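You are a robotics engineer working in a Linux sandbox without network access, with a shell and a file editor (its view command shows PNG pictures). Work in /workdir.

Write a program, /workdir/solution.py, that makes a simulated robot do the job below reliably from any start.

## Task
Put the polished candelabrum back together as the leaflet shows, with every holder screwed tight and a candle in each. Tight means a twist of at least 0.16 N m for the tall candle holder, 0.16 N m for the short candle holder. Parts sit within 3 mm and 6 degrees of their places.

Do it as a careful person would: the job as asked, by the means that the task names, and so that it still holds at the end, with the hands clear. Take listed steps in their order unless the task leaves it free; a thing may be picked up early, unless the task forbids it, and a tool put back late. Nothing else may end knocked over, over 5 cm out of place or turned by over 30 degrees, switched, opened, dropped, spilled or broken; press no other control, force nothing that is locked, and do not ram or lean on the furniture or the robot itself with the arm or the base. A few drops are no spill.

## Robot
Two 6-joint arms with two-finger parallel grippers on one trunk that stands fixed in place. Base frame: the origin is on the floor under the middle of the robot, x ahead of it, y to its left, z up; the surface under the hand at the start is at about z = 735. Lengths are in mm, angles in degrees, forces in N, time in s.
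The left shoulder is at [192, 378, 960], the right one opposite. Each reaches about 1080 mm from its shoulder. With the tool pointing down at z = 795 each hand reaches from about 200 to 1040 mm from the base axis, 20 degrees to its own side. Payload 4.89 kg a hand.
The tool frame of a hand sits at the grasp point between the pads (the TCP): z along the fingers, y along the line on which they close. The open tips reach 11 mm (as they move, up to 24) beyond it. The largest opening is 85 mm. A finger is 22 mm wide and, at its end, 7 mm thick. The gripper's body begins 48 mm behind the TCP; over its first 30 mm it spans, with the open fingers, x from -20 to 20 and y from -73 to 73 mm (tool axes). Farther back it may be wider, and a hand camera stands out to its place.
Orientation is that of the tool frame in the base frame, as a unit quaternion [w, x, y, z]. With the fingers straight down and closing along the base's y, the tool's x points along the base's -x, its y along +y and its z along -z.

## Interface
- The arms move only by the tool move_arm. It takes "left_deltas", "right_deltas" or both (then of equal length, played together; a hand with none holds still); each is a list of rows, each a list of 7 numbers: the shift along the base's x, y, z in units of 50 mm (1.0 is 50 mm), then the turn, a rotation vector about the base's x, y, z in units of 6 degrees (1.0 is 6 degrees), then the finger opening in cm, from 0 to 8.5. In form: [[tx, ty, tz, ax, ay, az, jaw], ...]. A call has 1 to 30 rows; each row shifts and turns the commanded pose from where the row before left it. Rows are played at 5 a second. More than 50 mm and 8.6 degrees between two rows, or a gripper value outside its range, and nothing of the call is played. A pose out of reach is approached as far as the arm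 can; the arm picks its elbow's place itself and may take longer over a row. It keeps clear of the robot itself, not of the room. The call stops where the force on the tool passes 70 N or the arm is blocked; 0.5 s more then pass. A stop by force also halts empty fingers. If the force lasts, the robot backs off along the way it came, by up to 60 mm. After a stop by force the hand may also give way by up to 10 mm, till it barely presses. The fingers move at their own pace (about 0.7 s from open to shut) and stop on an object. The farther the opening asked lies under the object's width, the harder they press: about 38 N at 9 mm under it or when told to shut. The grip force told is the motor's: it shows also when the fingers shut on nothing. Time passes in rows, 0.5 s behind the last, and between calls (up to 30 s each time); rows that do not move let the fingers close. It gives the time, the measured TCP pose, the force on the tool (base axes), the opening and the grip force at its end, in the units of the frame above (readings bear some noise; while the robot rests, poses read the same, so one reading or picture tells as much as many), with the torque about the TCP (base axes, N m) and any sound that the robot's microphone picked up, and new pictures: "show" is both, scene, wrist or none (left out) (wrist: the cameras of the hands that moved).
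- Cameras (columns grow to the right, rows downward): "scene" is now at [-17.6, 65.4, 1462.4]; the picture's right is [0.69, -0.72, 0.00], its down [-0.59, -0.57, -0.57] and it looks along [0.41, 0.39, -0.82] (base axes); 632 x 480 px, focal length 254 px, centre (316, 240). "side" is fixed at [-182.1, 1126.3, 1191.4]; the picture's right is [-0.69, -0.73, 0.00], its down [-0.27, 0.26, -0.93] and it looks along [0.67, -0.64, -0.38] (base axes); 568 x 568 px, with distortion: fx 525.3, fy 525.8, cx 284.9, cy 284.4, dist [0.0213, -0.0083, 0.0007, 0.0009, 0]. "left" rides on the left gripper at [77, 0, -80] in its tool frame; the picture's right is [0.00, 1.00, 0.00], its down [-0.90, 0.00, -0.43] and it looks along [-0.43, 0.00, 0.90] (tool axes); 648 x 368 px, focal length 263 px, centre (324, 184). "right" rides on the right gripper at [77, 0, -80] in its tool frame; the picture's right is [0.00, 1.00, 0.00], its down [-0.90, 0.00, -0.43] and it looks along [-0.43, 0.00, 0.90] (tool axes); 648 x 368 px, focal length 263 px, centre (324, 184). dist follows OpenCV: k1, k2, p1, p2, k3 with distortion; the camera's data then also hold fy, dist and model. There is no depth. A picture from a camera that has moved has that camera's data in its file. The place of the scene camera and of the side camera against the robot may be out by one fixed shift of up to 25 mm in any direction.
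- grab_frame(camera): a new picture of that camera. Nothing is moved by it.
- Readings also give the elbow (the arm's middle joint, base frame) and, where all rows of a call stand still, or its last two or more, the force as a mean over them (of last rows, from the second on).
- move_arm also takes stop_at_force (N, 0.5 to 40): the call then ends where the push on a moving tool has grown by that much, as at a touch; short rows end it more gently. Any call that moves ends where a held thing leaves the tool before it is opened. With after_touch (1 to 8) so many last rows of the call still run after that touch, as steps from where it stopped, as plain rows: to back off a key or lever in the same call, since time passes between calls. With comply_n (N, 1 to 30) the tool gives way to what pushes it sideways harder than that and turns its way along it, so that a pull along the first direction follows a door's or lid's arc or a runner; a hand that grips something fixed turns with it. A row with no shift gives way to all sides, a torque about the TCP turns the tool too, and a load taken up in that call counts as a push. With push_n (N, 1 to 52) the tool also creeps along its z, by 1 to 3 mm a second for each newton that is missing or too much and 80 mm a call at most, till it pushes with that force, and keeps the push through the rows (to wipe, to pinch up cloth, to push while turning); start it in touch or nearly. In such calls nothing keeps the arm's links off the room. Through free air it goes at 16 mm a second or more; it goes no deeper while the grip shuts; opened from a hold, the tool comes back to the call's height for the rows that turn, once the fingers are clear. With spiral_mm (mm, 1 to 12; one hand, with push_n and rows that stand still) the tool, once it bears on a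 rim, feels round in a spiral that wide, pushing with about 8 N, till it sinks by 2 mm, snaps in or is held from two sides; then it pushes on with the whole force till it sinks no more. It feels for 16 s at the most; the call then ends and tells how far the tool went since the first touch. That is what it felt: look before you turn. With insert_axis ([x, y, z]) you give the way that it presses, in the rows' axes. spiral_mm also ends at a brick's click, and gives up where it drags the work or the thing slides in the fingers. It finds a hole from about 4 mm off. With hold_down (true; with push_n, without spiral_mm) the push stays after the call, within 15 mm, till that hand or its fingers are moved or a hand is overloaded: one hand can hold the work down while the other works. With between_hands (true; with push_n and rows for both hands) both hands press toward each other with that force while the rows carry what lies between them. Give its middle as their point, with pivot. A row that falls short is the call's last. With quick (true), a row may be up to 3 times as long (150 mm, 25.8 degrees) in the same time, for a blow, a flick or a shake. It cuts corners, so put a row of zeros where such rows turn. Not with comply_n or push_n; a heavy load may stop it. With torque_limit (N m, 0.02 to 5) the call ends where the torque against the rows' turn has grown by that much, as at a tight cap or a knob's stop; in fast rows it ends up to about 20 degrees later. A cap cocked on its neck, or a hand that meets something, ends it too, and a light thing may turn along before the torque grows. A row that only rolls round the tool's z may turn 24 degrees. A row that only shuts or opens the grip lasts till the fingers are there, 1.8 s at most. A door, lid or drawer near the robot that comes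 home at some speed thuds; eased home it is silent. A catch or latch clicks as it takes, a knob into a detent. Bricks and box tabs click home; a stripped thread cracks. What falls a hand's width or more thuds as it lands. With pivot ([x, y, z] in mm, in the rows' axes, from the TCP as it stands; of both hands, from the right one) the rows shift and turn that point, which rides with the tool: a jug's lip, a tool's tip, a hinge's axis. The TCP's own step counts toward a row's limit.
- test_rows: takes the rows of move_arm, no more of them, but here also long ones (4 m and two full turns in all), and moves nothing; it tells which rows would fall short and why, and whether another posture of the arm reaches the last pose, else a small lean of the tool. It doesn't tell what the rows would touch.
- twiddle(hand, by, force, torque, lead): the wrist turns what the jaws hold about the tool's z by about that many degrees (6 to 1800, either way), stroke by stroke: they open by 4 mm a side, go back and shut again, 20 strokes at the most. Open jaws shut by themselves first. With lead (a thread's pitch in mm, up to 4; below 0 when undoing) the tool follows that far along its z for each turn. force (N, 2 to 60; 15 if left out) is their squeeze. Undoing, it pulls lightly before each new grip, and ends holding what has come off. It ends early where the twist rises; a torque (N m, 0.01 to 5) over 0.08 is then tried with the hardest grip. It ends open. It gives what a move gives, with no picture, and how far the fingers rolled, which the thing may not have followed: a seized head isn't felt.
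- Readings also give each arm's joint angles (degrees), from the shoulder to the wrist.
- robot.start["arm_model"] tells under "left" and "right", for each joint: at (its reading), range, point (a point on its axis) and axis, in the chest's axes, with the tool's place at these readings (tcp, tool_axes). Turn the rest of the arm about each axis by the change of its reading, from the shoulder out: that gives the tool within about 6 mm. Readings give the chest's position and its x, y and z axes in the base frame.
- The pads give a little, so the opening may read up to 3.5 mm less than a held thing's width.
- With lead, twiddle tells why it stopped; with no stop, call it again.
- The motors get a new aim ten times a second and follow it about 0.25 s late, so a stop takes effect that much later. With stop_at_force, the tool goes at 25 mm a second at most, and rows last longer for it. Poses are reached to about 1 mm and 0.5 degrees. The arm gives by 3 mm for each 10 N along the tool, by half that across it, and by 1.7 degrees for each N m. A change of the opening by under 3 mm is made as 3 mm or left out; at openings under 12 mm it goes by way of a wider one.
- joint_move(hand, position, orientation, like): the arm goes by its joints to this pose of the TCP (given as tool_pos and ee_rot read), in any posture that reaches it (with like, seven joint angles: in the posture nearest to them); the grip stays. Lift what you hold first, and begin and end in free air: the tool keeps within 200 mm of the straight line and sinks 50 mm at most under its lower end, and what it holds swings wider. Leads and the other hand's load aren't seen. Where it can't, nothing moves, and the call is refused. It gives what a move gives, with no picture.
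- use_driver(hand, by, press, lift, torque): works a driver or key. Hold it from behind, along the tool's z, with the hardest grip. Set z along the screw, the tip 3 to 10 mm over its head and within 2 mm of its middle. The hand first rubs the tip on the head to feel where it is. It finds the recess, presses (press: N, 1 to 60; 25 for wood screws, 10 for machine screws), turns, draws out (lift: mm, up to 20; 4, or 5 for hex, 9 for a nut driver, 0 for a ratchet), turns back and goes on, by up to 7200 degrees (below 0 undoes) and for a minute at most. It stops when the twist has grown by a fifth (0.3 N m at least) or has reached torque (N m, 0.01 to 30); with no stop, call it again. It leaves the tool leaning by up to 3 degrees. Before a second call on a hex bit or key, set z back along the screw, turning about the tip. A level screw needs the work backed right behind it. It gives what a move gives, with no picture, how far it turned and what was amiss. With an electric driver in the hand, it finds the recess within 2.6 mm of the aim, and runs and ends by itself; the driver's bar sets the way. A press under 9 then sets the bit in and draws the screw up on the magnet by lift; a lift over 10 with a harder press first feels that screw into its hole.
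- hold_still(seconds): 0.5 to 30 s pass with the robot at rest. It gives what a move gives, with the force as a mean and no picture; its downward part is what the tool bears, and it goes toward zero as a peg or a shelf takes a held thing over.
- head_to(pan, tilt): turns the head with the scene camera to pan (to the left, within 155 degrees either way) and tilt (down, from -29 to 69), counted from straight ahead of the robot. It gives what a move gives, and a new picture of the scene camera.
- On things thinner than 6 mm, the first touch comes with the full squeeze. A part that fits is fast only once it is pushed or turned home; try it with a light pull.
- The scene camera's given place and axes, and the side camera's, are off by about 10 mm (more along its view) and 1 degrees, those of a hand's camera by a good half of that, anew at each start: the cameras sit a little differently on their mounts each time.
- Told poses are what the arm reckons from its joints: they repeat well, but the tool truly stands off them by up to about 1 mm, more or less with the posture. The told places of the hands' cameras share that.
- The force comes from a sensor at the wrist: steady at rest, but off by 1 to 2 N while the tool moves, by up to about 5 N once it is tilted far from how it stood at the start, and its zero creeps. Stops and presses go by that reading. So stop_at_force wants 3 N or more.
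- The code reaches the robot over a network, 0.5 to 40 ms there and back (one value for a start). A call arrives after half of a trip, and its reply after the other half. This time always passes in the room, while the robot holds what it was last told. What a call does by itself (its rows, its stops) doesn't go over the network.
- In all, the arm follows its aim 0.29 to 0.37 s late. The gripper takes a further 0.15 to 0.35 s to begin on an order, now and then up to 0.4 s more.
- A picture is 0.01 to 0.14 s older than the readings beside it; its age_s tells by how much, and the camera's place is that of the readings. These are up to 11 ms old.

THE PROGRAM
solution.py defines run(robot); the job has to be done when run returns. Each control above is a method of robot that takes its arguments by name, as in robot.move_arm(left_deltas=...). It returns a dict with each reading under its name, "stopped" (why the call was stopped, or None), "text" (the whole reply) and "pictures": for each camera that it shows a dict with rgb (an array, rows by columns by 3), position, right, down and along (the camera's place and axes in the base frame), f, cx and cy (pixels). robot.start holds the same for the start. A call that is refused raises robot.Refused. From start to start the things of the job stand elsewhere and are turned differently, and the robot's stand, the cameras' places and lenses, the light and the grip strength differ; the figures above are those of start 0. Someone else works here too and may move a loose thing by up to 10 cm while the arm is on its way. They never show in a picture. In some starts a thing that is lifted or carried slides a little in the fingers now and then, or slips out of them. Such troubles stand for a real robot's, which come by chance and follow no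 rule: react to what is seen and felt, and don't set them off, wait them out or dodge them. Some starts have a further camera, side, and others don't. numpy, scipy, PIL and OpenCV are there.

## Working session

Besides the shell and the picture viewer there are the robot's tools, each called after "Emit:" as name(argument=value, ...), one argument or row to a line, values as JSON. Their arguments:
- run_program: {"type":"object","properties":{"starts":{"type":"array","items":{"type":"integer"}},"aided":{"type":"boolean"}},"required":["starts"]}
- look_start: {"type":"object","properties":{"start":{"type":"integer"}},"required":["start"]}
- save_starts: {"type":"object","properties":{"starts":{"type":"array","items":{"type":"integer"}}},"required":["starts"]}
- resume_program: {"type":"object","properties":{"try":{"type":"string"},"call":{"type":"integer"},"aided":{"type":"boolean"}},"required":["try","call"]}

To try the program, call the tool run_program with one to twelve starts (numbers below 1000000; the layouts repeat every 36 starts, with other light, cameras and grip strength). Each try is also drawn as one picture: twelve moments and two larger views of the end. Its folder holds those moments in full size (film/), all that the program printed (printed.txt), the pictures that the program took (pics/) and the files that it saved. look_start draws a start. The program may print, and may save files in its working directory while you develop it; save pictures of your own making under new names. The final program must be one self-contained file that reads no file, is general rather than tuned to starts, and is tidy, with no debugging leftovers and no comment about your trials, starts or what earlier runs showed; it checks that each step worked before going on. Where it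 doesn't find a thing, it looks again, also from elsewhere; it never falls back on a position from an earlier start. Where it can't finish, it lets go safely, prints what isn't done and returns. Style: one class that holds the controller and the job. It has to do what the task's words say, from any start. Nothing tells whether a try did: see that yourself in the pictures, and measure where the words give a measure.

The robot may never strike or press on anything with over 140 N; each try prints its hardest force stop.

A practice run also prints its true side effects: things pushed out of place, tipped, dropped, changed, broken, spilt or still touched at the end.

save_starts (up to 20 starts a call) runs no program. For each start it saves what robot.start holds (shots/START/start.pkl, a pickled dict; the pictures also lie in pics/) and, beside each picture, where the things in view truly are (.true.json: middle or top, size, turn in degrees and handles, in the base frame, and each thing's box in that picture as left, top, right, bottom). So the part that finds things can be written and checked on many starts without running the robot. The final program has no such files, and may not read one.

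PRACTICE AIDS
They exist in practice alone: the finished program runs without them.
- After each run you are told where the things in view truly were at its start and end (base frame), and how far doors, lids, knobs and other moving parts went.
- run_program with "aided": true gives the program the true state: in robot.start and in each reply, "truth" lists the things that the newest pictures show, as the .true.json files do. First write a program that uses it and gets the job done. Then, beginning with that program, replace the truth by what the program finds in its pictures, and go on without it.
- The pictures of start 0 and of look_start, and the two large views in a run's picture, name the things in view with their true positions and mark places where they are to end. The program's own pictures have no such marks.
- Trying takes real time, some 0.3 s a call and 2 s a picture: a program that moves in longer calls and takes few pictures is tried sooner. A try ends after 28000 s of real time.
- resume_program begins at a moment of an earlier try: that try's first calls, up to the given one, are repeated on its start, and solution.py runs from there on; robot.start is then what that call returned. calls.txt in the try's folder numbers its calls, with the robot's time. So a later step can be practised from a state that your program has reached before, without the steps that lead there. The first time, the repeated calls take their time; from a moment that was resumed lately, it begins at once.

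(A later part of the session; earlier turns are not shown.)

```bash
cd /workdir; cat src/00_head.py src/10_motion.py
```

```text
"""Reassembles the candelabrum: column, collar, branch, tall holder, pans, short holders, candles.

Units are mm, degrees and N, in the robot's base frame. A hand pose is (x, y, z, yaw, tilt):
the jaws always close along a level line, and a positive tilt lowers the camera's side.
"""
import contextlib
import functools
import itertools
from types import SimpleNamespace

import cv2
import numpy as np
from scipy.optimize import least_squares
from scipy.sparse.csgraph import dijkstra
from scipy.spatial.transform import Rotation

HANDS = ("left", "right")
UP = np.array([0.0, 0.0, 1.0])

# The hand camera in the tool frame: its place, and its right, down and along as columns.
CAMERA_AT = np.array([77.0, 0.0, -80.0])
CAMERA_AXES = np.array([[0.0, -0.9026, -0.4305], [1.0, 0.0, 0.0], [0.0, -0.4305, 0.9026]])

# The table and the felt mat on it. Mat axes: x away from the robot, y to the left.
TABLE_Z = 735.0
TABLE_FRONT = -200.0
MAT_Z = 743.0
MAT_HALF = np.array([160.0, 400.0])
LEAFLET_HALF = np.array([10.0, 227.0, 160.0])
LEAFLET_LEAN = 30.0
RACK_MARGIN = np.array([20.0, 20.0, 20.0])
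PEG_HEIGHT = 10.0
SETTLING = 25.0

# Each kind of part, in heights above its own foot: how many there are; the tilts at which it can
# rest on a table; the sharp rims on its top and its outline, as (radius, height); the cylinders
# that enclose it, as (radius, bottom, top); and where it is gripped, as (width, height).
CUP = [(14.5, -22), (14.5, -3), (15.8, -2.8), (15.8, 0), (11.6, 0), (11.2, -18), (0, -18)]
KINDS = {
    "base": SimpleNamespace(
        count=1, tilts=(0,), rims=[], grip=None,
        outline=[(53, 6), (50, 10), (36, 17), (24, 24), (15, 30), (5, 30), (5, 126), (2.5, 130), (2.5, 141), (0, 141)],
        body=[(50, 6, 14), (38, 14, 22), (24, 22, 30), (5.5, 30, 130), (2.5, 130, 141)]),
    "branch": SimpleNamespace(
        count=1, tilts=(0,), rims=[(13.8, 41)], grip=(28.0, 43.0),
        outline=[(5, 16), (14, 16), (14, 41), (5, 41)], body=[(14, 16, 41)]),
    "pan": SimpleNamespace(
        count=4, tilts=(0, 180), rims=[(24.9, 10)], grip=(49.7, 9.0),
        outline=[(3.5, 0), (11, 0), (20, 4), (25, 9), (25, 10), (23.5, 10), (19, 5), (11, 1.5), (3.5, 1.5)],
        body=[(25, 0, 10)]),
    "column": SimpleNamespace(
        count=1, tilts=(0, 81, 180), rims=[(13.1, 58), (6.2, 58)], grip=(40.0, 41.0),
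        outline=[(6.2, 0), (14.5, 0), (14.5, 1), (12.5, 7), (17.5, 25), (21, 40), (21, 45), (13.1, 58), (6.2, 58)],
        body=[(16, 0, 20), (21, 20, 49), (18, 49, 54), (15.5, 54, 56), (13.5, 56, 58)]),
    "tall holder": SimpleNamespace(
        count=1, tilts=(0, 82, 180), rims=[(15.9, 52), (11.6, 52)], grip=(30.5, 41.0),
        outline=[(2.5, 0), (10, 0), (10, 2.5), (7.3, 4.5), (7.3, 22)] + [(r, 52 + z) for r, z in CUP],
        body=[(10, 0, 25), (16, 25, 52)]),
    "short holder": SimpleNamespace(
        count=4, tilts=(0, 87, 180), rims=[(15.9, 38), (11.6, 38)], grip=(30.5, 27.0),
        outline=[(2.5, 0), (10.5, 0), (10.5, 2.5), (7.3, 7)] + [(r, 38 + z) for r, z in CUP],
        body=[(11, 0, 11), (16, 11, 38)]),
    "collar": SimpleNamespace(
        count=1, tilts=(0, 90), rims=[(12.7, 20), (6.2, 20)], grip=(34.3, 10.0),
        outline=[(6.2, 0), (12.7, 0), (15.5, 4), (17.3, 10), (15.5, 16), (12.7, 19.2), (12.7, 20), (6.2, 20)],
        body=[(17.3, 0, 16), (15, 16, 18), (13, 18, 20)]),
    "candle": SimpleNamespace(
        count=5, tilts=(0, 90), rims=[], grip=(20.9, 58.0),
        outline=[(0, 0), (10.5, 0), (10.5, 86), (7, 95), (0, 100)], body=[(10.5, 0, 100)]),
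}
SMALL_KINDS = ["column", "tall holder", "short holder", "collar"]
BASE_HALF = 57.5
ARM_CURVE = [(13, 23.5), (28, 26), (40, 23), (55, 12), (68, 4), (78, 2.5), (88, 6), (93, 15), (93, 22)]
ARM_END = [(4.5, 21), (11.3, 34), (11.3, 35.5), (2.6, 35.5), (2.6, 47.5), (0, 47.5)]
ARM_BODY = [((13, 25), (38, 25), 6), ((38, 25), (70, 2), 6.5), ((68, 4), (95, 6), 7.5),
            ((93, 8), (93, 35.5), 11.3), ((93, 35.5), (93, 48), 2.6)]
ARM_REACH = 93.0
DISC = (11.3, 35.5)

# The places of the leaflet, in its order: the kind of part, the arm (None for the middle), the
# height of the part's foot there, and the height of the rod, stud or cup that it has to pass first.
PLACES = [SimpleNamespace(kind=kind, arm=arm, z=MAT_Z + z, entry=MAT_Z + entry) for kind, arms, z, entry in (
    ("column", [None], 30.0, 141.0), ("collar", [None], 88.0, 141.0), ("branch", [None], 92.0, 141.0),
    ("tall holder", [None], 132.0, 141.0), ("pan", range(4), 128.0, 140.0), ("short holder", range(4), 131.0, 140.0),
    ("candle", range(4), 147.0, 169.0), ("candle", [None], 162.0, 184.0)) for arm in arms]
THREAD = 4.0
TIGHT = 0.16

# Handling: the hand's tilts for standing and for lying parts, how far the finger tips may reach past
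# the gripping place, and the ways that the hand goes around a grip.
TILTS = (0.0, 15.0, -15.0, 30.0, -30.0, 45.0, -45.0)
LYING_TILTS = (0.0, 15.0, -15.0, 30.0, -30.0, 38.0, 45.0, -45.0, -53.0, -60.0)
BITES = {12.0: 0.0, 8.5: 8.0, 6.0: 25.0, 3.5: 70.0}
SPARES = {18.0: 0.0, 9.0: 25.0}
ASKEW = (0.0, 90.0, 20.0, -20.0, 70.0, -70.0, 45.0, -45.0)
SQUEEZE = 6.0
RELEASE = 14.0
BACK_OFF = 65.0
LIFT = 70.0
HOVER = 25.0
SEATED = 3.5
SPREAD = 175.0
ATTEMPTS = 6


class CandelabrumJob:
    def __init__(self, robot):
        self.robot = robot
        self.troubles = (RuntimeError, robot.Refused)
        self.reading = dict(robot.start)
        self.jaw = {hand: min(85.0, self.reading[f"{hand}_grip_width"]) for hand in HANDS}
        self.arms = {hand: self.measure_arm(hand) for hand in HANDS}
        self.mount = {hand: np.zeros(6) for hand in HANDS}
        self.cast = dict.fromkeys(HANDS + ("scene",), (0.0, 0.0))
        self.held = dict.fromkeys(HANDS)
        self.ordered = dict.fromkeys(HANDS)
        self.calibrated = []
        self.shapes = {kind: self.shape(kind) for kind in KINDS}
        self.mat = None
        self.leaflet = None
        self.rack = None
        self.pegs = []
        self.parts = []
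        self.lost = False
        self.barren = []
        self.searches = 0
        self.slack = []

    # ------------------------------------------------------------------ geometry

    @staticmethod
    def wrap(angle):
        return (angle + 180.0) % 360.0 - 180.0

    @staticmethod
    def heading(angle):
        return np.array([np.cos(np.radians(angle)), np.sin(np.radians(angle)), 0.0])

    @staticmethod
    def bearing(vector):
        return float(np.degrees(np.arctan2(vector[1], vector[0])))

    @staticmethod
    def spin(angle):
        return Rotation.from_euler("z", angle, degrees=True).as_matrix()

    @staticmethod
    def tool_axes(pose):
        """The tool's x, y and z as columns, for one pose or an array of them."""
        yaw, tilt = np.radians(pose[..., 3]), np.radians(pose[..., 4])
        c, s, ct, st = np.cos(yaw), np.sin(yaw), np.cos(tilt), np.sin(tilt)
        columns = [(-c * ct, -s * ct, -st), (-s, c, 0 * c), (c * st, s * st, -ct)]
        return np.stack([np.stack(column, -1) for column in columns], -1)

    @staticmethod
    def axes_along(axis):
        """Some right-handed axes whose third is the given one."""
        side = np.cross(axis, UP if abs(axis[2]) < 0.9 else [0.0, -1.0, 0.0])
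        side /= np.linalg.norm(side)
        return np.stack([side, np.cross(axis, side), axis], 1)

    def on_mat(self, x, y, z=MAT_Z):
        return self.mat.centre + self.spin(self.mat.yaw) @ [x, y, z]

    def in_mat_axes(self, points):
        return (points - self.mat.centre) @ self.spin(self.mat.yaw)

    # ------------------------------------------------------------------ kinematics

    def measure_arm(self, hand):
        """Link lengths, bending senses and joint zeros, taken from the robot's arm model."""
        model = self.reading["arm_model"][hand]
        chest = np.array(self.reading["chest position"])
        point, axis = np.array(model["point"]) + chest, np.array(model["axis"])
        tcp, axes = np.array(model["tcp"]) + chest, np.array(model["tool_axes"]).T
        across = axis[1]
        wrist = point[5] + axis[5] * ((point[6] - point[5]) @ axis[5])
        upper, fore = np.cross(across, point[3] - point[1]), np.cross(across, point[4] - point[3])
        used = [0, 1, 3, 4, 5, 6]
        arm = SimpleNamespace(
            root=point[0], tool=np.linalg.norm(tcp - wrist), knuckle=(wrist - point[5]) @ axis[5],
            upper=np.linalg.norm(upper), fore=np.linalg.norm(fore),
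            offsets=(np.array([point[1], point[4], wrist]) - point[0]) @ across,
            side=np.sign(np.cross(wrist - point[0], across)[2]),
            bend=np.sign(np.cross(upper, fore) @ across),
            flip=np.sign(np.cross(across, axes[:, 2]) @ axis[5]),
            senses=np.sign([axis[0][2], 1, axis[3] @ across, axis[4] @ across, 1, axis[6] @ axes[:, 2]]),
            limits=np.array(model["range"])[used], zeros=np.zeros(6))
        arm.zeros = np.array(model["at"])[used] - self.posture(arm, tcp[None], axes[None]).joints[0]
        return arm

    def posture(self, arm, tcp, axes):
        """Joint angles and joint places that bring the tool to the given places and axes."""
        def angle(a, b, about):
            return np.degrees(np.arctan2((np.cross(a, b) * about).sum(-1), (a * b).sum(-1)))

        along = axes[:, :, 2]
        wrist = tcp - arm.tool * along
        out = wrist - arm.root
        lateral = arm.offsets[2] / np.maximum(np.hypot(out[:, 0], out[:, 1]), 1.0)
        swing = np.arctan2(out[:, 1], out[:, 0]) + arm.side * np.arccos(np.clip(lateral, -1, 1))
        across = np.stack([np.cos(swing), np.sin(swing), 0 * swing], 1)
        pitch = arm.flip * np.cross(across, along)
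        pitch /= np.maximum(np.linalg.norm(pitch, axis=1, keepdims=True), 1e-9)
        span = out - arm.knuckle * pitch - arm.offsets[2] * across
        length = np.linalg.norm(span, axis=1, keepdims=True)
        share = (arm.upper ** 2 - arm.fore ** 2 + length ** 2) / (2 * length)
        rise = np.sqrt(np.maximum(arm.upper ** 2 - share ** 2, 0.0))
        upper = (share * span - arm.bend * rise * np.cross(across, span)) / length
        fore = span - upper
        joints = arm.zeros + arm.senses * np.stack([
            np.degrees(swing), angle(UP, upper, across), angle(upper, fore, across),
            angle(fore, pitch, across), angle(across, along, pitch), angle(pitch, axes[:, :, 0], along)], 1)
        middle = arm.limits.mean(1)
        joints = middle + self.wrap(joints - middle)
        slack = np.minimum(joints - arm.limits[:, 0], arm.limits[:, 1] - joints)
        slack[:, 2] = np.minimum(slack[:, 2], 1.2 * (joints[:, 2] - 3.0))
        slack[:, 4] = np.minimum(joints[:, 4], 180.0 - joints[:, 4]) - 15.0
        slack[np.abs(lateral) > 0.8] = -1.0
        outer, inner = arm.offsets[0] * across, arm.offsets[1] * across
        chain = [arm.root + outer, arm.root + upper + outer, arm.root + upper + inner,
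                 arm.root + span + inner, wrist - arm.knuckle * pitch, wrist]
        return SimpleNamespace(joints=joints, slack=slack, chain=np.stack(chain, 1))

    def posture_at(self, hand, poses):
        return self.posture(self.arms[hand], poses[:, :3], self.tool_axes(poses))

    # ------------------------------------------------------------------ clearance

    @staticmethod
    def tip_reach(opening):
        """How far the finger tips stand beyond the TCP at this opening."""
        return np.sqrt(57.0 ** 2 - (opening / 2 - 5.5) ** 2) - 32.5

    def hand_balls(self, opening):
        """The hand as balls (x, y, z, radius) in the tool frame."""
        tip, half = self.tip_reach(opening), opening / 2
        balls = [(x, side * (half + y), tip - back, radius) for side in (-1, 1)
                 for xs, y, back, radius in (((-9, 0, 9), 2, 2, 2), ((-9, 0, 9), 5.5, 2, 2),
                                             ((-7, 7), 7, 11, 6.5), ((-7, 7), 7, 21, 6.5),
                                             ((-7, 7), 7, 31, 6.5), ((-8, 8), 10, 44, 10),
                                             ((-8, 8), 25, 48, 11)) for x in xs]
        balls += [(0, side * y, z, radius) for side in (-1, 1) for y, z, radius in (
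            (min(half + 22, 60), -50, 21), (57, -78, 22), (18, -70, 24), (25, -95, 28))]
        balls += [(81, -10, -100, 21), (81, 10, -100, 21), (55, 0, -118, 14),
                  (-43, -18, -100, 22), (-43, 18, -100, 22)]
        balls += [(0, 0, z, 46) for z in (-125, -160, -200)]
        return np.array(balls, float)

    @staticmethod
    def link_balls(chain):
        """The arm's links as balls along the chain of its joints."""
        balls = []
        for link, (count, radius) in enumerate(((6, 66), (2, 66), (7, 50), (3, 56), (3, 54))):
            share = np.linspace(0, 1, count)[None, :, None]
            centres = chain[:, link, None] * (1 - share) + chain[:, link + 1, None] * share
            balls.append(np.concatenate([centres, np.full(centres.shape[:2] + (1,), radius)], 2))
        return np.concatenate(balls, 1)

    def box(self, centre, yaw, half, lean=0.0):
        axes = self.spin(yaw) @ Rotation.from_euler("y", lean, degrees=True).as_matrix()
        return SimpleNamespace(centre=np.array(centre, float), axes=axes, half=np.array(half, float), round=False)

    def rod(self, start, end, radius):
        length = np.linalg.norm(end - start)
        return SimpleNamespace(centre=(start + end) / 2, axes=self.axes_along((end - start) / length),
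                               half=np.array([radius, radius, length / 2]), round=True)

    @staticmethod
    def distance(solids, balls):
        """The gap between each ball and the solid nearest to it."""
        flat = balls.reshape(-1, 4)
        gap = np.full(len(flat), 60.0)
        for solid in solids:
            reach = np.abs(solid.axes) @ solid.half + 60.0
            near = np.flatnonzero((np.abs(flat[:, :3] - solid.centre) < reach + flat[:, 3:]).all(1))
            local = np.abs((flat[near, :3] - solid.centre) @ solid.axes)
            if solid.round:
                local[:, 0], local[:, 1] = np.hypot(local[:, 0], local[:, 1]), -1e3
            local -= solid.half
            signed = np.linalg.norm(np.maximum(local, 0), axis=1) + np.minimum(local.max(1), 0)
            gap[near] = np.minimum(gap[near], signed - flat[near, 3])
        return gap.reshape(balls.shape[:-1])

    def enclosure(self, kind):
        """The solids that enclose a kind of part, in its own axes."""
        solids = [self.rod(low * UP, high * UP, radius) for radius, low, high in KINDS[kind].body]
        if kind == "base":
            solids.append(self.box(3.0 * UP, 0.0, (BASE_HALF, BASE_HALF, 3.0)))
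        if kind == "branch":
            solids += [self.rod(r0 * out + z0 * UP, r1 * out + z1 * UP, radius)
                       for out in map(self.heading, (0, 90, 180, 270)) for (r0, z0), (r1, z1), radius in ARM_BODY]
        return solids

    def part_solids(self, part):
        return [SimpleNamespace(centre=part.foot + part.axes @ solid.centre, axes=part.axes @ solid.axes,
                                half=solid.half, round=solid.round) for solid in self.shapes[part.kind].solids]

    def mat_solid(self, margin=0.0):
        return self.box(self.on_mat(0, 0, TABLE_Z), self.mat.yaw, (*MAT_HALF + margin, MAT_Z - TABLE_Z))

    def table_top(self):
        return [self.box(self.on_mat(100, 0, TABLE_Z - 35), self.mat.yaw, (310, 620, 35)), self.mat_solid()]

    def things(self, without=None):
        """All that stands on the table; before the survey, the room that it may take."""
        things = [self.leaflet or self.box(self.on_mat(330, 0, TABLE_Z + 130), self.mat.yaw, (20, 450, 160), LEAFLET_LEAN)]
        if not self.parts:
            things += [self.box(self.on_mat(0, 0, TABLE_Z), self.mat.yaw, (260, 450, 70)),
                       self.box(self.on_mat(0, -150, TABLE_Z), self.mat.yaw, (160, 250, 150))]
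        things += self.pegs + ([self.rack] if self.rack else [])
        return things + [solid for part in self.parts if part is not without for solid in self.part_solids(part)]

    def arm_solids(self, hand, pose):
        chain = self.posture_at(hand, pose[None]).chain[0]
        return [self.rod(a, b, 72) for a, b in zip(chain, chain[1:])] + [
            self.rod(chain[0] - 72 * UP, chain[0] + 72 * UP, 68), self.rod(chain[-1], pose[:3], 120)]

    def solids(self, hand):
        """All that a hand has to keep clear of on its way: table, things, the wall behind and the other arm."""
        wall, other = self.box(self.on_mat(530, 0), self.mat.yaw, (50, 1500, 900)), self.other(hand)
        return self.table_top() + self.things() + [wall] + self.arm_solids(other, self.pose(other))

    def load_balls(self, hand):
        grip = self.held[hand]
        return grip and np.column_stack([grip.hull, np.full(len(grip.hull), 2.0)])

    def own_body(self):
        """The robot's stand, head post and shoulders."""
        return [self.box((0, 0, 740), 0, (140, 570, 62)), self.box((-60, 0, 1170), 0, (90, 70, 370))] + [
            self.rod(arm.root - 160 * UP, arm.root + 70 * UP, 72) for arm in self.arms.values()]

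    def clearance(self, hand, poses, opening, solids, load=None, slack=10.0, steady=0.0):
        """For each pose, the least gap between arm, hand or load and anything else; -99 out of reach.

        The joints keep slack degrees from their ends. The shoulder, which can't stray, gets steady mm of credit.
        """
        posture = self.posture_at(hand, poses)
        reachable = posture.slack.min(1) > slack
        gaps = np.full(len(poses), -99.0)
        if not reachable.any():
            return gaps
        local = self.hand_balls(opening)
        local[:, 3] += np.where(local[:, 3] > 12, 4.0, 0.0)
        if load is not None:
            local = np.vstack([local, load])
        poses = poses[reachable]
        balls = np.repeat(local[None], len(poses), 0)
        balls[..., :3] = poses[:, None, :3] + local[:, :3] @ self.tool_axes(poses).transpose(0, 2, 1)
        links = self.link_balls(posture.chain[reachable])
        links[:, 0, 3] -= steady
        body = self.own_body()
        gaps[reachable] = np.min([
            self.distance(solids + body, balls).min(1), self.distance(solids, links).min(1),
            self.distance(body, links[:, -6:]).min(1),
            self.gap_to_upper_arm(posture.chain[reachable], balls)], 0)
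        return gaps

    @staticmethod
    def gap_to_upper_arm(chain, balls):
        start, step = chain[:, None, 0], (chain[:, 1] - chain[:, 0])[:, None]
        share = np.clip(((balls[..., :3] - start) * step).sum(-1) / (step * step).sum(-1), 0, 1)
        apart = np.linalg.norm(balls[..., :3] - start - share[..., None] * step, axis=-1)
        return (apart - balls[..., 3]).min(1) - 66.0

    # ------------------------------------------------------------------ moving

    @staticmethod
    def other(hand):
        return HANDS[1 - HANDS.index(hand)]

    def command(self, control, **arguments):
        reply = getattr(self.robot, control)(**arguments)
        self.reading.update(reply)
        return reply

    def measured_axes(self, hand):
        w, x, y, z = self.reading[f"{hand}_ee_rot"]
        return Rotation.from_quat([x, y, z, w]).as_matrix()

    def pose(self, hand):
        axes = self.measured_axes(hand)
        yaw = self.bearing(axes[:, 1]) - 90.0
        tilt = np.degrees(np.arctan2(axes[:, 2] @ self.heading(yaw), -axes[2, 2]))
        return np.array([*self.reading[f"{hand}_tool_pos"], self.wrap(yaw), tilt])

    @staticmethod
    def raised(pose, by):
        return pose + [0, 0, by, 0, 0]

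    def within_reach(self, hand, pose, goal):
        """The goal, or the last pose on the straight way to it that the arm can still take."""
        way = np.linspace(pose, goal, 20)
        return way[np.cumprod(self.posture_at(hand, way[1:]).slack.min(1) > 10.0).sum()]

    def polar(self, hand, poses):
        """Poses as an arm meets them: swing and distance from its shoulder, height, yaw against the swing, tilt."""
        arm = self.arms[hand]
        out = poses[:, :2] - arm.root[:2]
        swing = np.degrees(np.arctan2(out[:, 1], out[:, 0]))
        roll = -arm.senses[5] * self.posture_at(hand, poses).joints[:, 5]
        return np.column_stack([swing, np.hypot(*out.T), poses[:, 2], roll + self.wrap(poses[:, 3] - swing - roll), poses[:, 4]])

    def unpolar(self, hand, polar):
        swing, distance, z, yaw, tilt = polar.T
        x, y, _ = self.arms[hand].root
        return np.column_stack([x + distance * np.cos(np.radians(swing)), y + distance * np.sin(np.radians(swing)),
                                z, yaw + swing, tilt])

    @staticmethod
    def steps(a, b, step):
        """How many rows of at most step mm and 7.5 degrees lead from one polar pose to another."""
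        swing, distance, z, yaw, tilt = np.moveaxis(b - a, -1, 0)
        arc = np.radians(swing) * np.maximum(a[..., 1], b[..., 1])
        return np.maximum(np.sqrt(arc ** 2 + distance ** 2 + z ** 2) / step, np.hypot(yaw + swing, tilt) / 7.5)

    @staticmethod
    def between(a, b, steps):
        """The poses of a leg, without its start, in about so many steps; it begins and ends gently."""
        count = max(1, int(np.ceil(steps)))
        weights = np.array([0.4, 0.8] + [1.0] * (count - 2) + [0.8, 0.4] if count > 1 else [1.0])
        return a + np.cumsum(weights)[:, None] / weights.sum() * (b - a)

    def play(self, hand, poses, **options):
        """Moves the hand through the poses, a row each. True unless it was stopped."""
        start, ordered = self.pose(hand)[:3], self.ordered[hand]
        if ordered is not None and np.linalg.norm(ordered - start) < 1.5:
            start += 0.75 * (ordered - start)
        axes = np.concatenate([[self.measured_axes(hand)], self.tool_axes(poses)])
        turns = Rotation.from_matrix(axes[1:] @ axes[:-1].transpose(0, 2, 1)).as_rotvec(degrees=True)
        rows = np.column_stack([np.diff(np.vstack([start, poses[:, :3]]), axis=0) / 50.0, turns / 6.0,
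                                np.full(len(turns), self.jaw[hand] / 10.0)])
        self.ordered[hand] = None
        for first in range(0, len(rows), 30):
            if self.command("move_arm", **{f"{hand}_deltas": rows[first:first + 30].tolist()}, **options)["stopped"]:
                return False
        self.ordered[hand] = poses[-1, :3]
        return True

    def slide(self, hand, pose, step=20.0, **options):
        """Moves the hand straight to a pose nearby. True unless it was stopped."""
        start = self.pose(hand)
        way = np.array([*(pose - start)[:3], self.wrap(pose[3] - start[3]), pose[4] - start[4]])
        steps = max(np.linalg.norm(way[:3]) / step, np.linalg.norm(way[3:]) / 7.5)
        return self.play(hand, self.between(start, start + way, steps), **options)

    def set_jaw(self, hand, opening):
        self.jaw[hand] = float(np.clip(opening, 0.0, 85.0))
        self.command("move_arm", **{f"{hand}_deltas": [[0.0] * 6 + [self.jaw[hand] / 10.0]]})
        return self.reading[f"{hand}_grip_width"]

    def bear_down(self, hand, rows, turn=0.0, **options):
        """Rows in which the hand pushes down on the spot, turning by so much in all."""
        self.ordered[hand] = None
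        row = [0.0] * 5 + [turn / rows / 6.0, self.jaw[hand] / 10.0]
        return self.command("move_arm", **{f"{hand}_deltas": [row] * rows}, **options)["stopped"]

    def stations(self, hand, ends):
        """Polar poses at which a route between two ends may turn: above and behind them, and scattered between."""
        moves = [(0, inward, up, 0, 0) for up in (30, 70, 120, 190, 270) for inward in (0, -60)]
        random = np.random.default_rng(0)
        scattered = ends[0] + random.uniform(size=(120, 1)) * (ends[1] - ends[0]) + random.uniform(
            (-15, -130, 0, -50, -20), (15, 130, 260, 50, 20), (120, 5)) * random.uniform(0.3, 1.5, (120, 1))
        scattered[:, 4] *= random.uniform(size=120)
        if self.held[hand]:
            places = self.in_mat_axes(self.unpolar(hand, scattered)[:, :3])
            scattered = scattered[(np.abs(places[:, :2]) < MAT_HALF).all(1)]
        hubs = ends * [1, 0, 0, 1, 0] + [0.0, 540.0, 1130.0, 0.0, 0.0]
        return np.vstack([ends[0] + moves, ends[1] + moves, hubs, 0.7 * ends + 0.3 * hubs, 0.4 * ends + 0.6 * hubs, scattered])

    def route(self, hand, goal):
        """The poses of a short route to the goal that keeps the joints in range and clear of everything, or None."""
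        def gaps(poses):
            return self.clearance(hand, poses, self.reading[f"{hand}_grip_width"], solids, self.load_balls(hand), 2.0, 14.0)

        def spare(poses):
            from_ends = end_gaps - 2.0 + 0.3 * np.linalg.norm(poses[:, None, :3] - ends[:, :3], axis=2)
            return gaps(poses) - np.minimum(from_ends.min(1), 22.0)

        @functools.lru_cache(maxsize=None)
        def free(a, b):
            poses = self.unpolar(hand, np.linspace(nodes[a], nodes[b], int(self.steps(nodes[a], nodes[b], 15.0)) + 2))
            return np.abs(np.diff(self.posture_at(hand, poses).joints, axis=0)).max() < 25.0 and spare(poses[1:]).min() >= 0

        solids, ends = self.solids(hand), np.array([self.pose(hand), goal])
        end_gaps = np.maximum(gaps(ends), -5.0)
        nodes = self.polar(hand, ends)
        if end_gaps[1] < 0:
            return None
        stations = self.stations(hand, nodes)
        nodes = np.vstack([nodes, stations[spare(self.unpolar(hand, stations)) >= 0]])
        costs = self.steps(nodes[:, None], nodes, 45.0) + 3.0
        for _ in range(150):
            before = dijkstra(costs, indices=1, return_predecessors=True)[1]
            if before[0] < 0:
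                break
            path = [0]
            while path[-1] != 1:
                path.append(before[path[-1]])
            blocked = next(((a, b) for a, b in zip(path, path[1:]) if not free(a, b)), None)
            if not blocked:
                step = 30.0 if self.held[hand] else 45.0
                legs = [self.between(a, b, self.steps(a, b, step)) for a, b in zip(nodes[path], nodes[path[1:]])]
                return self.unpolar(hand, np.vstack([np.vstack([leg, leg[-1]]) for leg in legs])[:-1])
            costs[blocked] = costs[blocked[::-1]] = np.inf
            costs[list(blocked)] += 0.5
        return None

    def travel(self, hand, goal):
        """Brings the hand through free air to the goal. False, with nothing moved, if there is no way."""
        poses = self.route(hand, goal)
        if poses is None:
            return False
        if not self.play(hand, poses):
            raise RuntimeError(f"the {hand} hand was stopped on its way")
        if np.linalg.norm(self.pose(hand)[:3] - goal[:3]) > 6.0:
            raise RuntimeError(f"the {hand} hand fell short")
        return True

    def rest_pose(self, hand):
        """A pose high beside the robot, where this arm leaves the table to the other."""
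        root, outward = self.arms[hand].root, 1.0 if hand == "left" else -1.0
        farthest = np.clip(outward * self.bearing(self.mat.centre - root) + 75.0, 20.0, 100.0)
        swings = outward * (farthest - np.arange(0.0, 61.0, 10.0))
        poses = self.unpolar(hand, np.array([(swing, 400.0, 1130.0, 0.0, 0.0) for swing in swings]))
        return poses[np.minimum(self.clearance(hand, poses, 85.0, self.things()), 30.0).argmax()]

    def rest(self, hand):
        goal = self.rest_pose(hand)
        if np.linalg.norm(self.pose(hand)[:3] - goal[:3]) > 20.0 and not self.travel(hand, goal):
            raise RuntimeError(f"the {hand} hand has no clear way back")
```

```bash
cd /workdir; cat src/20_see.py
```

```text
    # ------------------------------------------------------------------ pictures

    def picture(self, camera):
        """A new picture, with the camera's place as told and the hand's pose beside it."""
        data = self.robot.grab_frame(camera=camera)["pictures"][camera]
        left, _, right = np.linalg.svd(np.stack([data["right"], data["down"], data["along"]], 1))
        view = SimpleNamespace(camera=camera, rgb=np.asarray(data["rgb"]), focal=float(data["f"]),
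                               middle=np.array([data["cx"], data["cy"]]) - 0.5,
                               told_at=np.array(data["position"], float), told_axes=left @ right, maps={})
        if camera in HANDS:
            view.opening = self.reading[f"{camera}_grip_width"]
            view.tcp, view.tool = self.pose(camera)[:3], self.measured_axes(camera)
        else:
            view.links = np.vstack([self.link_balls(self.posture_at(hand, self.pose(hand)[None]).chain)[0] for hand in HANDS])
        return self.aim(view, self.mount.get(camera, np.zeros(6)))

    @staticmethod
    def aim(view, mount):
        """Corrects the camera's told place and axes for the way it sits on its mount."""
        view.at = view.told_at + view.told_axes @ mount[:3]
        view.axes = view.told_axes @ Rotation.from_rotvec(mount[3:6], degrees=True).as_matrix()
        return view

    @staticmethod
    def project(view, points):
        local = (points - view.at) @ view.axes
        return view.middle + view.focal * local[..., :2] / np.maximum(local[..., 2:], 1.0)

    @staticmethod
    def rays(view, pixels):
        flat = (pixels - view.middle) / view.focal
        rays = np.concatenate([flat, np.ones(flat.shape[:-1] + (1,))], -1) @ view.axes.T
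        return rays / np.linalg.norm(rays, axis=-1, keepdims=True)

    def unproject(self, view, pixels, z):
        rays = self.rays(view, pixels)
        return view.at + rays * (z - view.at[2]) / np.minimum(rays[..., 2:], -1e-3)

    def sample(self, view, image, points, kind=cv2.INTER_LINEAR):
        """The image's values where the points (rows by columns by 3) appear; zero outside it."""
        pixels = np.clip(self.project(view, points), -9.0, 9999.0).astype(np.float32)
        return cv2.remap(image, pixels[..., 0], pixels[..., 1], kind)

    def grid(self, centre, yaw, half, pitch):
        """A level grid of points: rows run along the heading, columns to its left."""
        x, y = (np.arange(-h, h + pitch / 2, pitch) for h in half)
        return centre + x[:, None, None] * self.heading(yaw) + y[None, :, None] * self.heading(yaw + 90.0)

    def unhidden(self, view, margin=2):
        """1 where the picture shows something other than the robot: its arms, or its own hand's fingers."""
        mask = np.ones(view.rgb.shape[:2], np.uint8)
        if view.camera not in HANDS:
            for *centre, radius in view.links:
                depth = (centre - view.at) @ view.axes[:, 2]
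                if depth > radius:
                    pixel = np.round(self.project(view, np.array(centre))).astype(int)
                    cv2.circle(mask, pixel.tolist(), int(1.2 * view.focal * radius / depth), 0, -1)
        else:
            tip, half = self.tip_reach(view.opening), view.opening / 2
            blocks = (((12, -1, 14, tip + 1), (12, -1, 14, tip - 38)),
                      ((15, -2, 22, tip - 35), (18, -2, 36, tip - 46)),
                      ((18, -2, 36, tip - 44), (21, -half, 75 - half, -50)),
                      ((21, -half, 75 - half, -47), (21, -half, 75 - half, -80)))
            for side, block in itertools.product((-1, 1), blocks):
                corners = np.array([(x, side * (half + y), z) for wide, inner, outer, z in block
                                    for x in (-wide, wide) for y in (inner, outer)])
                pixels = self.project(view, view.tcp + corners @ view.tool.T)
                cv2.fillConvexPoly(mask, cv2.convexHull(np.round(pixels).astype(np.int32)), 0)
        return cv2.erode(mask, np.ones((2 * margin + 1,) * 2, np.uint8), borderValue=0)

    def colours(self, view, blur):
        """The picture's red and blue against its green (as logarithms), and the green itself."""
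        rgb = cv2.GaussianBlur(view.rgb.astype(np.float32), (0, 0), blur) + 6.0
        red, blue = (np.log(rgb[..., channel] / rgb[..., 1]) - cast
                     for channel, cast in zip((0, 2), self.cast[view.camera]))
        return red, blue, rgb[..., 1]

    def balance(self, views):
        """Learns a camera's colour cast from the bright and nearly colourless things that it sees."""
        camera, tints = views[0].camera, []
        self.cast[camera] = (0.0, 0.0)
        for view in views:
            colours = np.dstack(self.colours(view, 1.0)) * self.unhidden(view)[..., None]
            if camera in HANDS:
                colours = self.sample(view, colours, self.grid(self.mat.centre + MAT_Z * UP, self.mat.yaw,
                                                               MAT_HALF - 40.0, 2.0), cv2.INTER_NEAREST)
            colours = colours.reshape(-1, 3)
            tints.append(colours[(colours[:, 2] > 125) & (colours[:, 2] < 235) & (np.abs(colours[:, :2]) < 0.13).all(1), :2])
        tints = np.vstack(tints)
        if len(tints) > 200:
            cast = np.median(tints, 0)
            for _ in range(3):
                cast = np.median(tints[np.argsort(np.abs(tints - cast).sum(1))[:len(tints) // 2]], 0)
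            self.cast[camera] = tuple(map(float, cast))

    def feltness(self, view, blur):
        """Above about 0.25 on the wine-red felt, near zero or below on wood, metal and paper."""
        red, blue, _ = self.colours(view, blur)
        return np.minimum(red + blue, 0.3 + 5.0 * blue) * self.unhidden(view)

    # ------------------------------------------------------------------ the table

    def mosaic(self, scenes, points):
        """The mean of the views' maps at the points, nearer views counting more, and their weight."""
        total, weight = 0.0, 0.02
        for view, image in scenes:
            values = self.sample(view, image, points)
            trust = (300.0 / np.linalg.norm(points - view.at, axis=-1)) ** 2 * (values != 0)
            total, weight = total + trust * values, weight + trust
        return (total / weight).astype(np.float32), weight

    def find_mat(self, views, middle, half, pitch, yaws):
        """The felt rectangle's middle and heading, searched for around a place."""
        scenes = [(view, np.clip((self.feltness(view, 1.2) - 0.17) / 0.1, -1.0, 1.0) * self.unhidden(view))
                  for view in views]
        middle = middle * [1, 1, 0] + MAT_Z * UP
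        felt = self.mosaic(scenes, self.grid(middle, 0.0, (half, half), pitch))[0]
        if views[0].camera not in HANDS:
            felt = np.maximum(felt, -0.3)
        centre, size = (len(felt) - 1) / 2, tuple(2 * (MAT_HALF[::-1] / pitch).astype(int) + 1)
        fits = []
        for yaw in yaws:
            turned = cv2.warpAffine(felt, cv2.getRotationMatrix2D((centre, centre), -yaw, 1.0), felt.shape)
            _, score, _, (column, row) = cv2.minMaxLoc(cv2.boxFilter(turned, -1, size))
            place = middle * [1, 1, 0] + self.spin(yaw) @ [pitch * (row - centre), pitch * (column - centre), 0.0]
            fits.append(SimpleNamespace(centre=place, score=score,
                                        yaw=yaw if place @ self.heading(yaw) > 0 else self.wrap(yaw + 180.0)))
        return max(fits, key=lambda fit: fit.score)

    def find_leaflet(self, views):
        """The leaning leaflet as a box, from the plane on which two pictures of its print agree."""
        def plane(x, turn, pitch):
            axes = self.part_axes(self.mat.yaw + turn, LEAFLET_LEAN)
            return (self.on_mat(x, 0.0, TABLE_Z) + np.arange(20.0, 290.0, pitch)[:, None, None] * axes[:, 2]
                    + np.arange(-450.0, 450.0, pitch)[None, :, None] * axes[:, 1])

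        def agreement(x, turn):
            a, b = (self.sample(view, print_, plane(x, turn, 5.0)).ravel() for view, print_ in prints)
            a, b = a * (b != 0), b * (a != 0)
            return a @ b / np.sqrt((a @ a + 0.5) * (b @ b + 0.5)), x, turn

        prints, papers = [], []
        for view in views:
            red, blue, green = self.colours(view, 6.0)
            prints.append((view, np.log(self.colours(view, 2.0)[2] / green) * self.unhidden(view, 8) * (red < 0.12)))
            papers.append((view, np.where((red < 0.1) & (blue < -0.03), 1.0, -1.0) * self.unhidden(view)))
        _, x, turn = max(agreement(x, turn) for x in np.arange(170.0, 400.0, 6.0) for turn in np.arange(-36, 37, 3.0))
        score, x, turn = max(agreement(x + dx, turn + more) for dx in np.arange(-6.0, 7.0) for more in np.arange(-3, 3.1, 0.5))
        if score < 0.3:
            return None
        points = plane(x, turn, 5.0)
        paper = self.mosaic(papers, points)[0].mean(0)
        foot = points[0, np.convolve(paper, np.ones(int((LEAFLET_HALF[1] - 15.0) * 2 / 5.0)), "same").argmax()]
        axes = self.part_axes(self.mat.yaw + turn, LEAFLET_LEAN)
        return self.box(foot + axes @ (LEAFLET_HALF * [1, 0, 1] - [0.0, 0.0, 16.0]), self.mat.yaw + turn,
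                        LEAFLET_HALF, LEAFLET_LEAN)

    def felt_matches(self, views, search):
        """Pairs of pixels that show the same bit of the felt's grain in two pictures."""
        points = self.grid(self.on_mat(0.0, 0.0), self.mat.yaw, MAT_HALF + 60.0, 1.0)
        grains, usable = [], []
        for view in views:
            grey = self.sample(view, view.rgb.astype(np.float32).mean(2), points, cv2.INTER_CUBIC)
            grains.append(cv2.GaussianBlur(grey, (0, 0), 0.7) - cv2.GaussianBlur(grey, (0, 0), 3.0))
            felt = (self.sample(view, self.feltness(view, 2.0), points) > 0.2) & (
                np.linalg.norm(points - view.at, axis=-1) < 420.0)
            usable.append(cv2.erode(felt.astype(np.uint8), np.ones((31, 31), np.uint8), borderValue=0))
        matches, wide = [], 14 + search
        for a, b in itertools.combinations(range(len(views)), 2):
            found = []
            shared = np.argwhere((usable[a] & usable[b])[wide:-wide:14, wide:-wide:14]) * 14 + wide
            for row, column in shared[::1 + len(shared) // 60]:
                fit = cv2.matchTemplate(grains[b][row - wide:row + wide + 1, column - wide:column + wide + 1],
                                        grains[a][row - 14:row + 15, column - 14:column + 15], cv2.TM_CCOEFF_NORMED)
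                _, peak, _, (u, v) = cv2.minMaxLoc(fit)
                if peak > 0.45 and 0 < min(u, v) and max(u, v) < 2 * search:
                    shift = [v + self.peak_offset(*fit[v - 1:v + 2, u]) - search,
                             u + self.peak_offset(*fit[v, u - 1:u + 2]) - search, 0.0]
                    found.append([points[row, column], points[row, column] + self.spin(self.mat.yaw) @ shift])
            if len(found) >= 6:
                found = np.array(found)
                shifts = found[:, 1] - found[:, 0]
                agreed = np.linalg.norm(shifts - np.median(shifts, 0), axis=1) < 1.5 + search / 5
                if agreed.sum() >= max(6, len(found) / 2):
                    matches.append((views[a], self.project(views[a], found[agreed, 0]),
                                    views[b], self.project(views[b], found[agreed, 1])))
        return matches

    @staticmethod
    def peak_offset(before, peak, after):
        return 0.5 * (before - after) / np.minimum(before + after - 2 * peak, -1e-9)

    def fit_mount(self, views):
        """How the camera sits on its hand, such that its pictures agree on the felt; None if unsure."""
        def misfit(mount):
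            for view in views:
                self.aim(view, mount)
            apart = [(self.project(b, self.unproject(a, in_a, MAT_Z)) - in_b).ravel() for a, in_a, b, in_b in matches]
            return np.concatenate(apart + [mount / [20, 20, 20, 1.5, 1.5, 1.5]])

        mount = self.mount[views[0].camera]
        for search in (24, 4):
            matches = self.felt_matches([self.aim(view, mount) for view in views], search)
            if len(matches) < 6:
                return None
            fit = least_squares(misfit, mount, loss="soft_l1", f_scale=0.3)
            mount = fit.x
        misfit(mount)
        self.note('mount', mount.round(2), 'pairs', len(matches), 'n', len(fit.fun) // 2, 'res', np.median(np.abs(fit.fun)).round(2))  #DEV
        return mount if np.median(np.abs(fit.fun)) < 0.6 else None

    def view_poses(self, target, distance, yaws, pitches):
        """Hand poses from which the camera looks at the target, by heading and pitch."""
        poses = np.array([[0.0, 0.0, 0.0, yaw, 64.5 - pitch] for yaw in yaws for pitch in pitches])
        poses[:, :3] = target - self.tool_axes(poses) @ (CAMERA_AT + distance * CAMERA_AXES[:, 2])
        return poses

    def look_from(self, hand, poses, costs):
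        """Takes a picture from the cheapest of the poses that the hand can get to; None if there is none."""
        self.rest(self.other(hand))
        gaps = self.clearance(hand, poses, self.reading[f"{hand}_grip_width"], self.solids(hand), slack=15.0)
        roomy = [index for index in np.argsort(costs + 2.0 * np.maximum(30.0 - gaps, 0.0)) if gaps[index] > 15.0]
        return self.picture(hand) if any(self.travel(hand, poses[index]) for index in roomy[:4]) else None

    def hands_for(self, place):
        """The hands with a calibrated camera, the one that reaches the place most easily first."""
        return sorted(self.calibrated, key=lambda hand: abs(np.linalg.norm((place - self.arms[hand].root)[:2]) - 520.0))

    def obstruction(self, poses, target):
        """For each pose, by how many mm known things reach into the camera's line to the target."""
        eyes = poses[:, None, :3] + (self.tool_axes(poses) @ CAMERA_AT)[:, None]
        line = target + np.linspace(0.2, 1.0, 14)[:, None] * (eyes - target)
        balls = np.concatenate([line, np.full(line.shape[:2] + (1,), 15.0)], 2)
        around = [solid for part in self.parts for solid in self.part_solids(part)
                  if np.linalg.norm((solid.centre - target)[:2]) > 20.0 or solid.centre[2] > target[2] + 80.0]
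        return np.maximum(-self.distance(around, balls).min(1), 0.0)

    def look(self, hands, target, distance, yaw, pitch):
        """A picture of the target by the first hand that can take one, about as asked; else None."""
        for hand in hands:
            farther = (0.0, 35.0, 80.0, 140.0)
            poses = [self.view_poses(target, distance + more, yaw + np.arange(-180, 180, 15),
                                     np.clip(pitch + np.arange(-27, 19, 9), 20, 90)) for more in farther]
            costs = [np.hypot(some[:, 3] - yaw, 3 * (64.5 - some[:, 4] - pitch)) + more for some, more in zip(poses, farther)]
            poses, costs = np.vstack(poses), np.concatenate(costs)
            view = self.look_from(hand, poses, costs + 10.0 * self.obstruction(poses, target))
            if view:
                return view
        return None

    def calibrate(self, hand):
        """Looks at the felt from several sides to learn how this hand's camera sits."""
        root = self.arms[hand].root
        spots = [self.on_mat(x, y) for x in (-70.0, 0.0) for y in (-300.0, -200.0, 180.0, 260.0)]
        spots.sort(key=lambda spot: abs(np.linalg.norm((spot - root)[:2]) - 560.0))
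        views = []
        for spot in spots[:3]:
            ahead = self.bearing(spot - root)
            for x, y, distance, turn, pitch in ((0, 60, 300, -80, 64), (50, -50, 290, -20, 55), (-20, 0, 230, 0, 72),
                                                (30, 50, 290, 25, 86), (0, -60, 270, 80, 64)):
                target = spot + self.spin(self.mat.yaw) @ [x, y, 0.0]
                views += filter(None, [self.look([hand], target, distance, ahead + turn, pitch)])
            if views:
                self.balance(views)
                mount = self.fit_mount(views)
                if mount is not None:
                    self.mount[hand] = mount
                    self.calibrated.append(hand)
                    return views
        return []

    def find_table(self):
        """The mat as the head's camera sees it, with the head turned if need be."""
        for pan in (None, 0.0, 45.0, -45.0):
            if pan is not None:
                self.command("head_to", pan=pan, tilt=50.0)
            view = self.picture("scene")
            self.balance([view])
            mat = self.find_mat([view], np.array([500.0, 0.0, 0.0]), 1100.0, 6.0, np.arange(-90.0, 90.0, 1.5))
            self.note('scene mat', mat.centre.round(), mat.yaw, round(mat.score, 2))  #DEV
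            if mat.score > 0.08:
                return mat
        raise RuntimeError("the mat is not in sight")

    def overview(self, turn):
        """Pictures that cover the table from above."""
        views = []
        for x, y, pitch in ((-90, -240, 72), (170, -230, 81), (190, -60, 72), (190, 60, 90), (-90, 20, 72),
                            (-90, 290, 72), (110, 290, 72)):
            target = self.on_mat(x, y)
            views.append(self.look(self.hands_for(target), target, 310.0, self.mat.yaw + turn, pitch))
        return list(filter(None, views))

    def survey(self):
        """Finds the mat, calibrates the hands' cameras on it, then finds the leaflet and the parts."""
        self.mat = self.find_table()
        for hand in HANDS:
            self.rest(hand)
        self.mat = self.find_table()
        views = [view for hand in HANDS for view in self.calibrate(hand)]
        if not views:
            raise RuntimeError("neither camera could be calibrated on the felt")
        views += self.overview(0.0)
        for hand in self.calibrated:
            own = [view for view in views if view.camera == hand]
            self.balance(own)
            mount = self.fit_mount(own)
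            self.mount[hand] = self.mount[hand] if mount is None else mount
            for view in own:
                self.aim(view, self.mount[hand])
        self.mat = self.find_mat(views, self.mat.centre, 520.0, 1.0, self.mat.yaw + np.arange(-4.0, 4.1, 0.25))
        for turn in (25.0, 10.0):
            sides = [self.look(self.hands_for(self.on_mat(0, 220 * side)), self.on_mat(260, 130 * side, 790),
                               400.0, self.mat.yaw - turn * side, 35.0) for side in (1, -1)]
            self.leaflet = all(sides) and self.find_leaflet(sides) or None
            if self.leaflet:
                break
        self.dev_views = views, sides  #DEV
        return views
```

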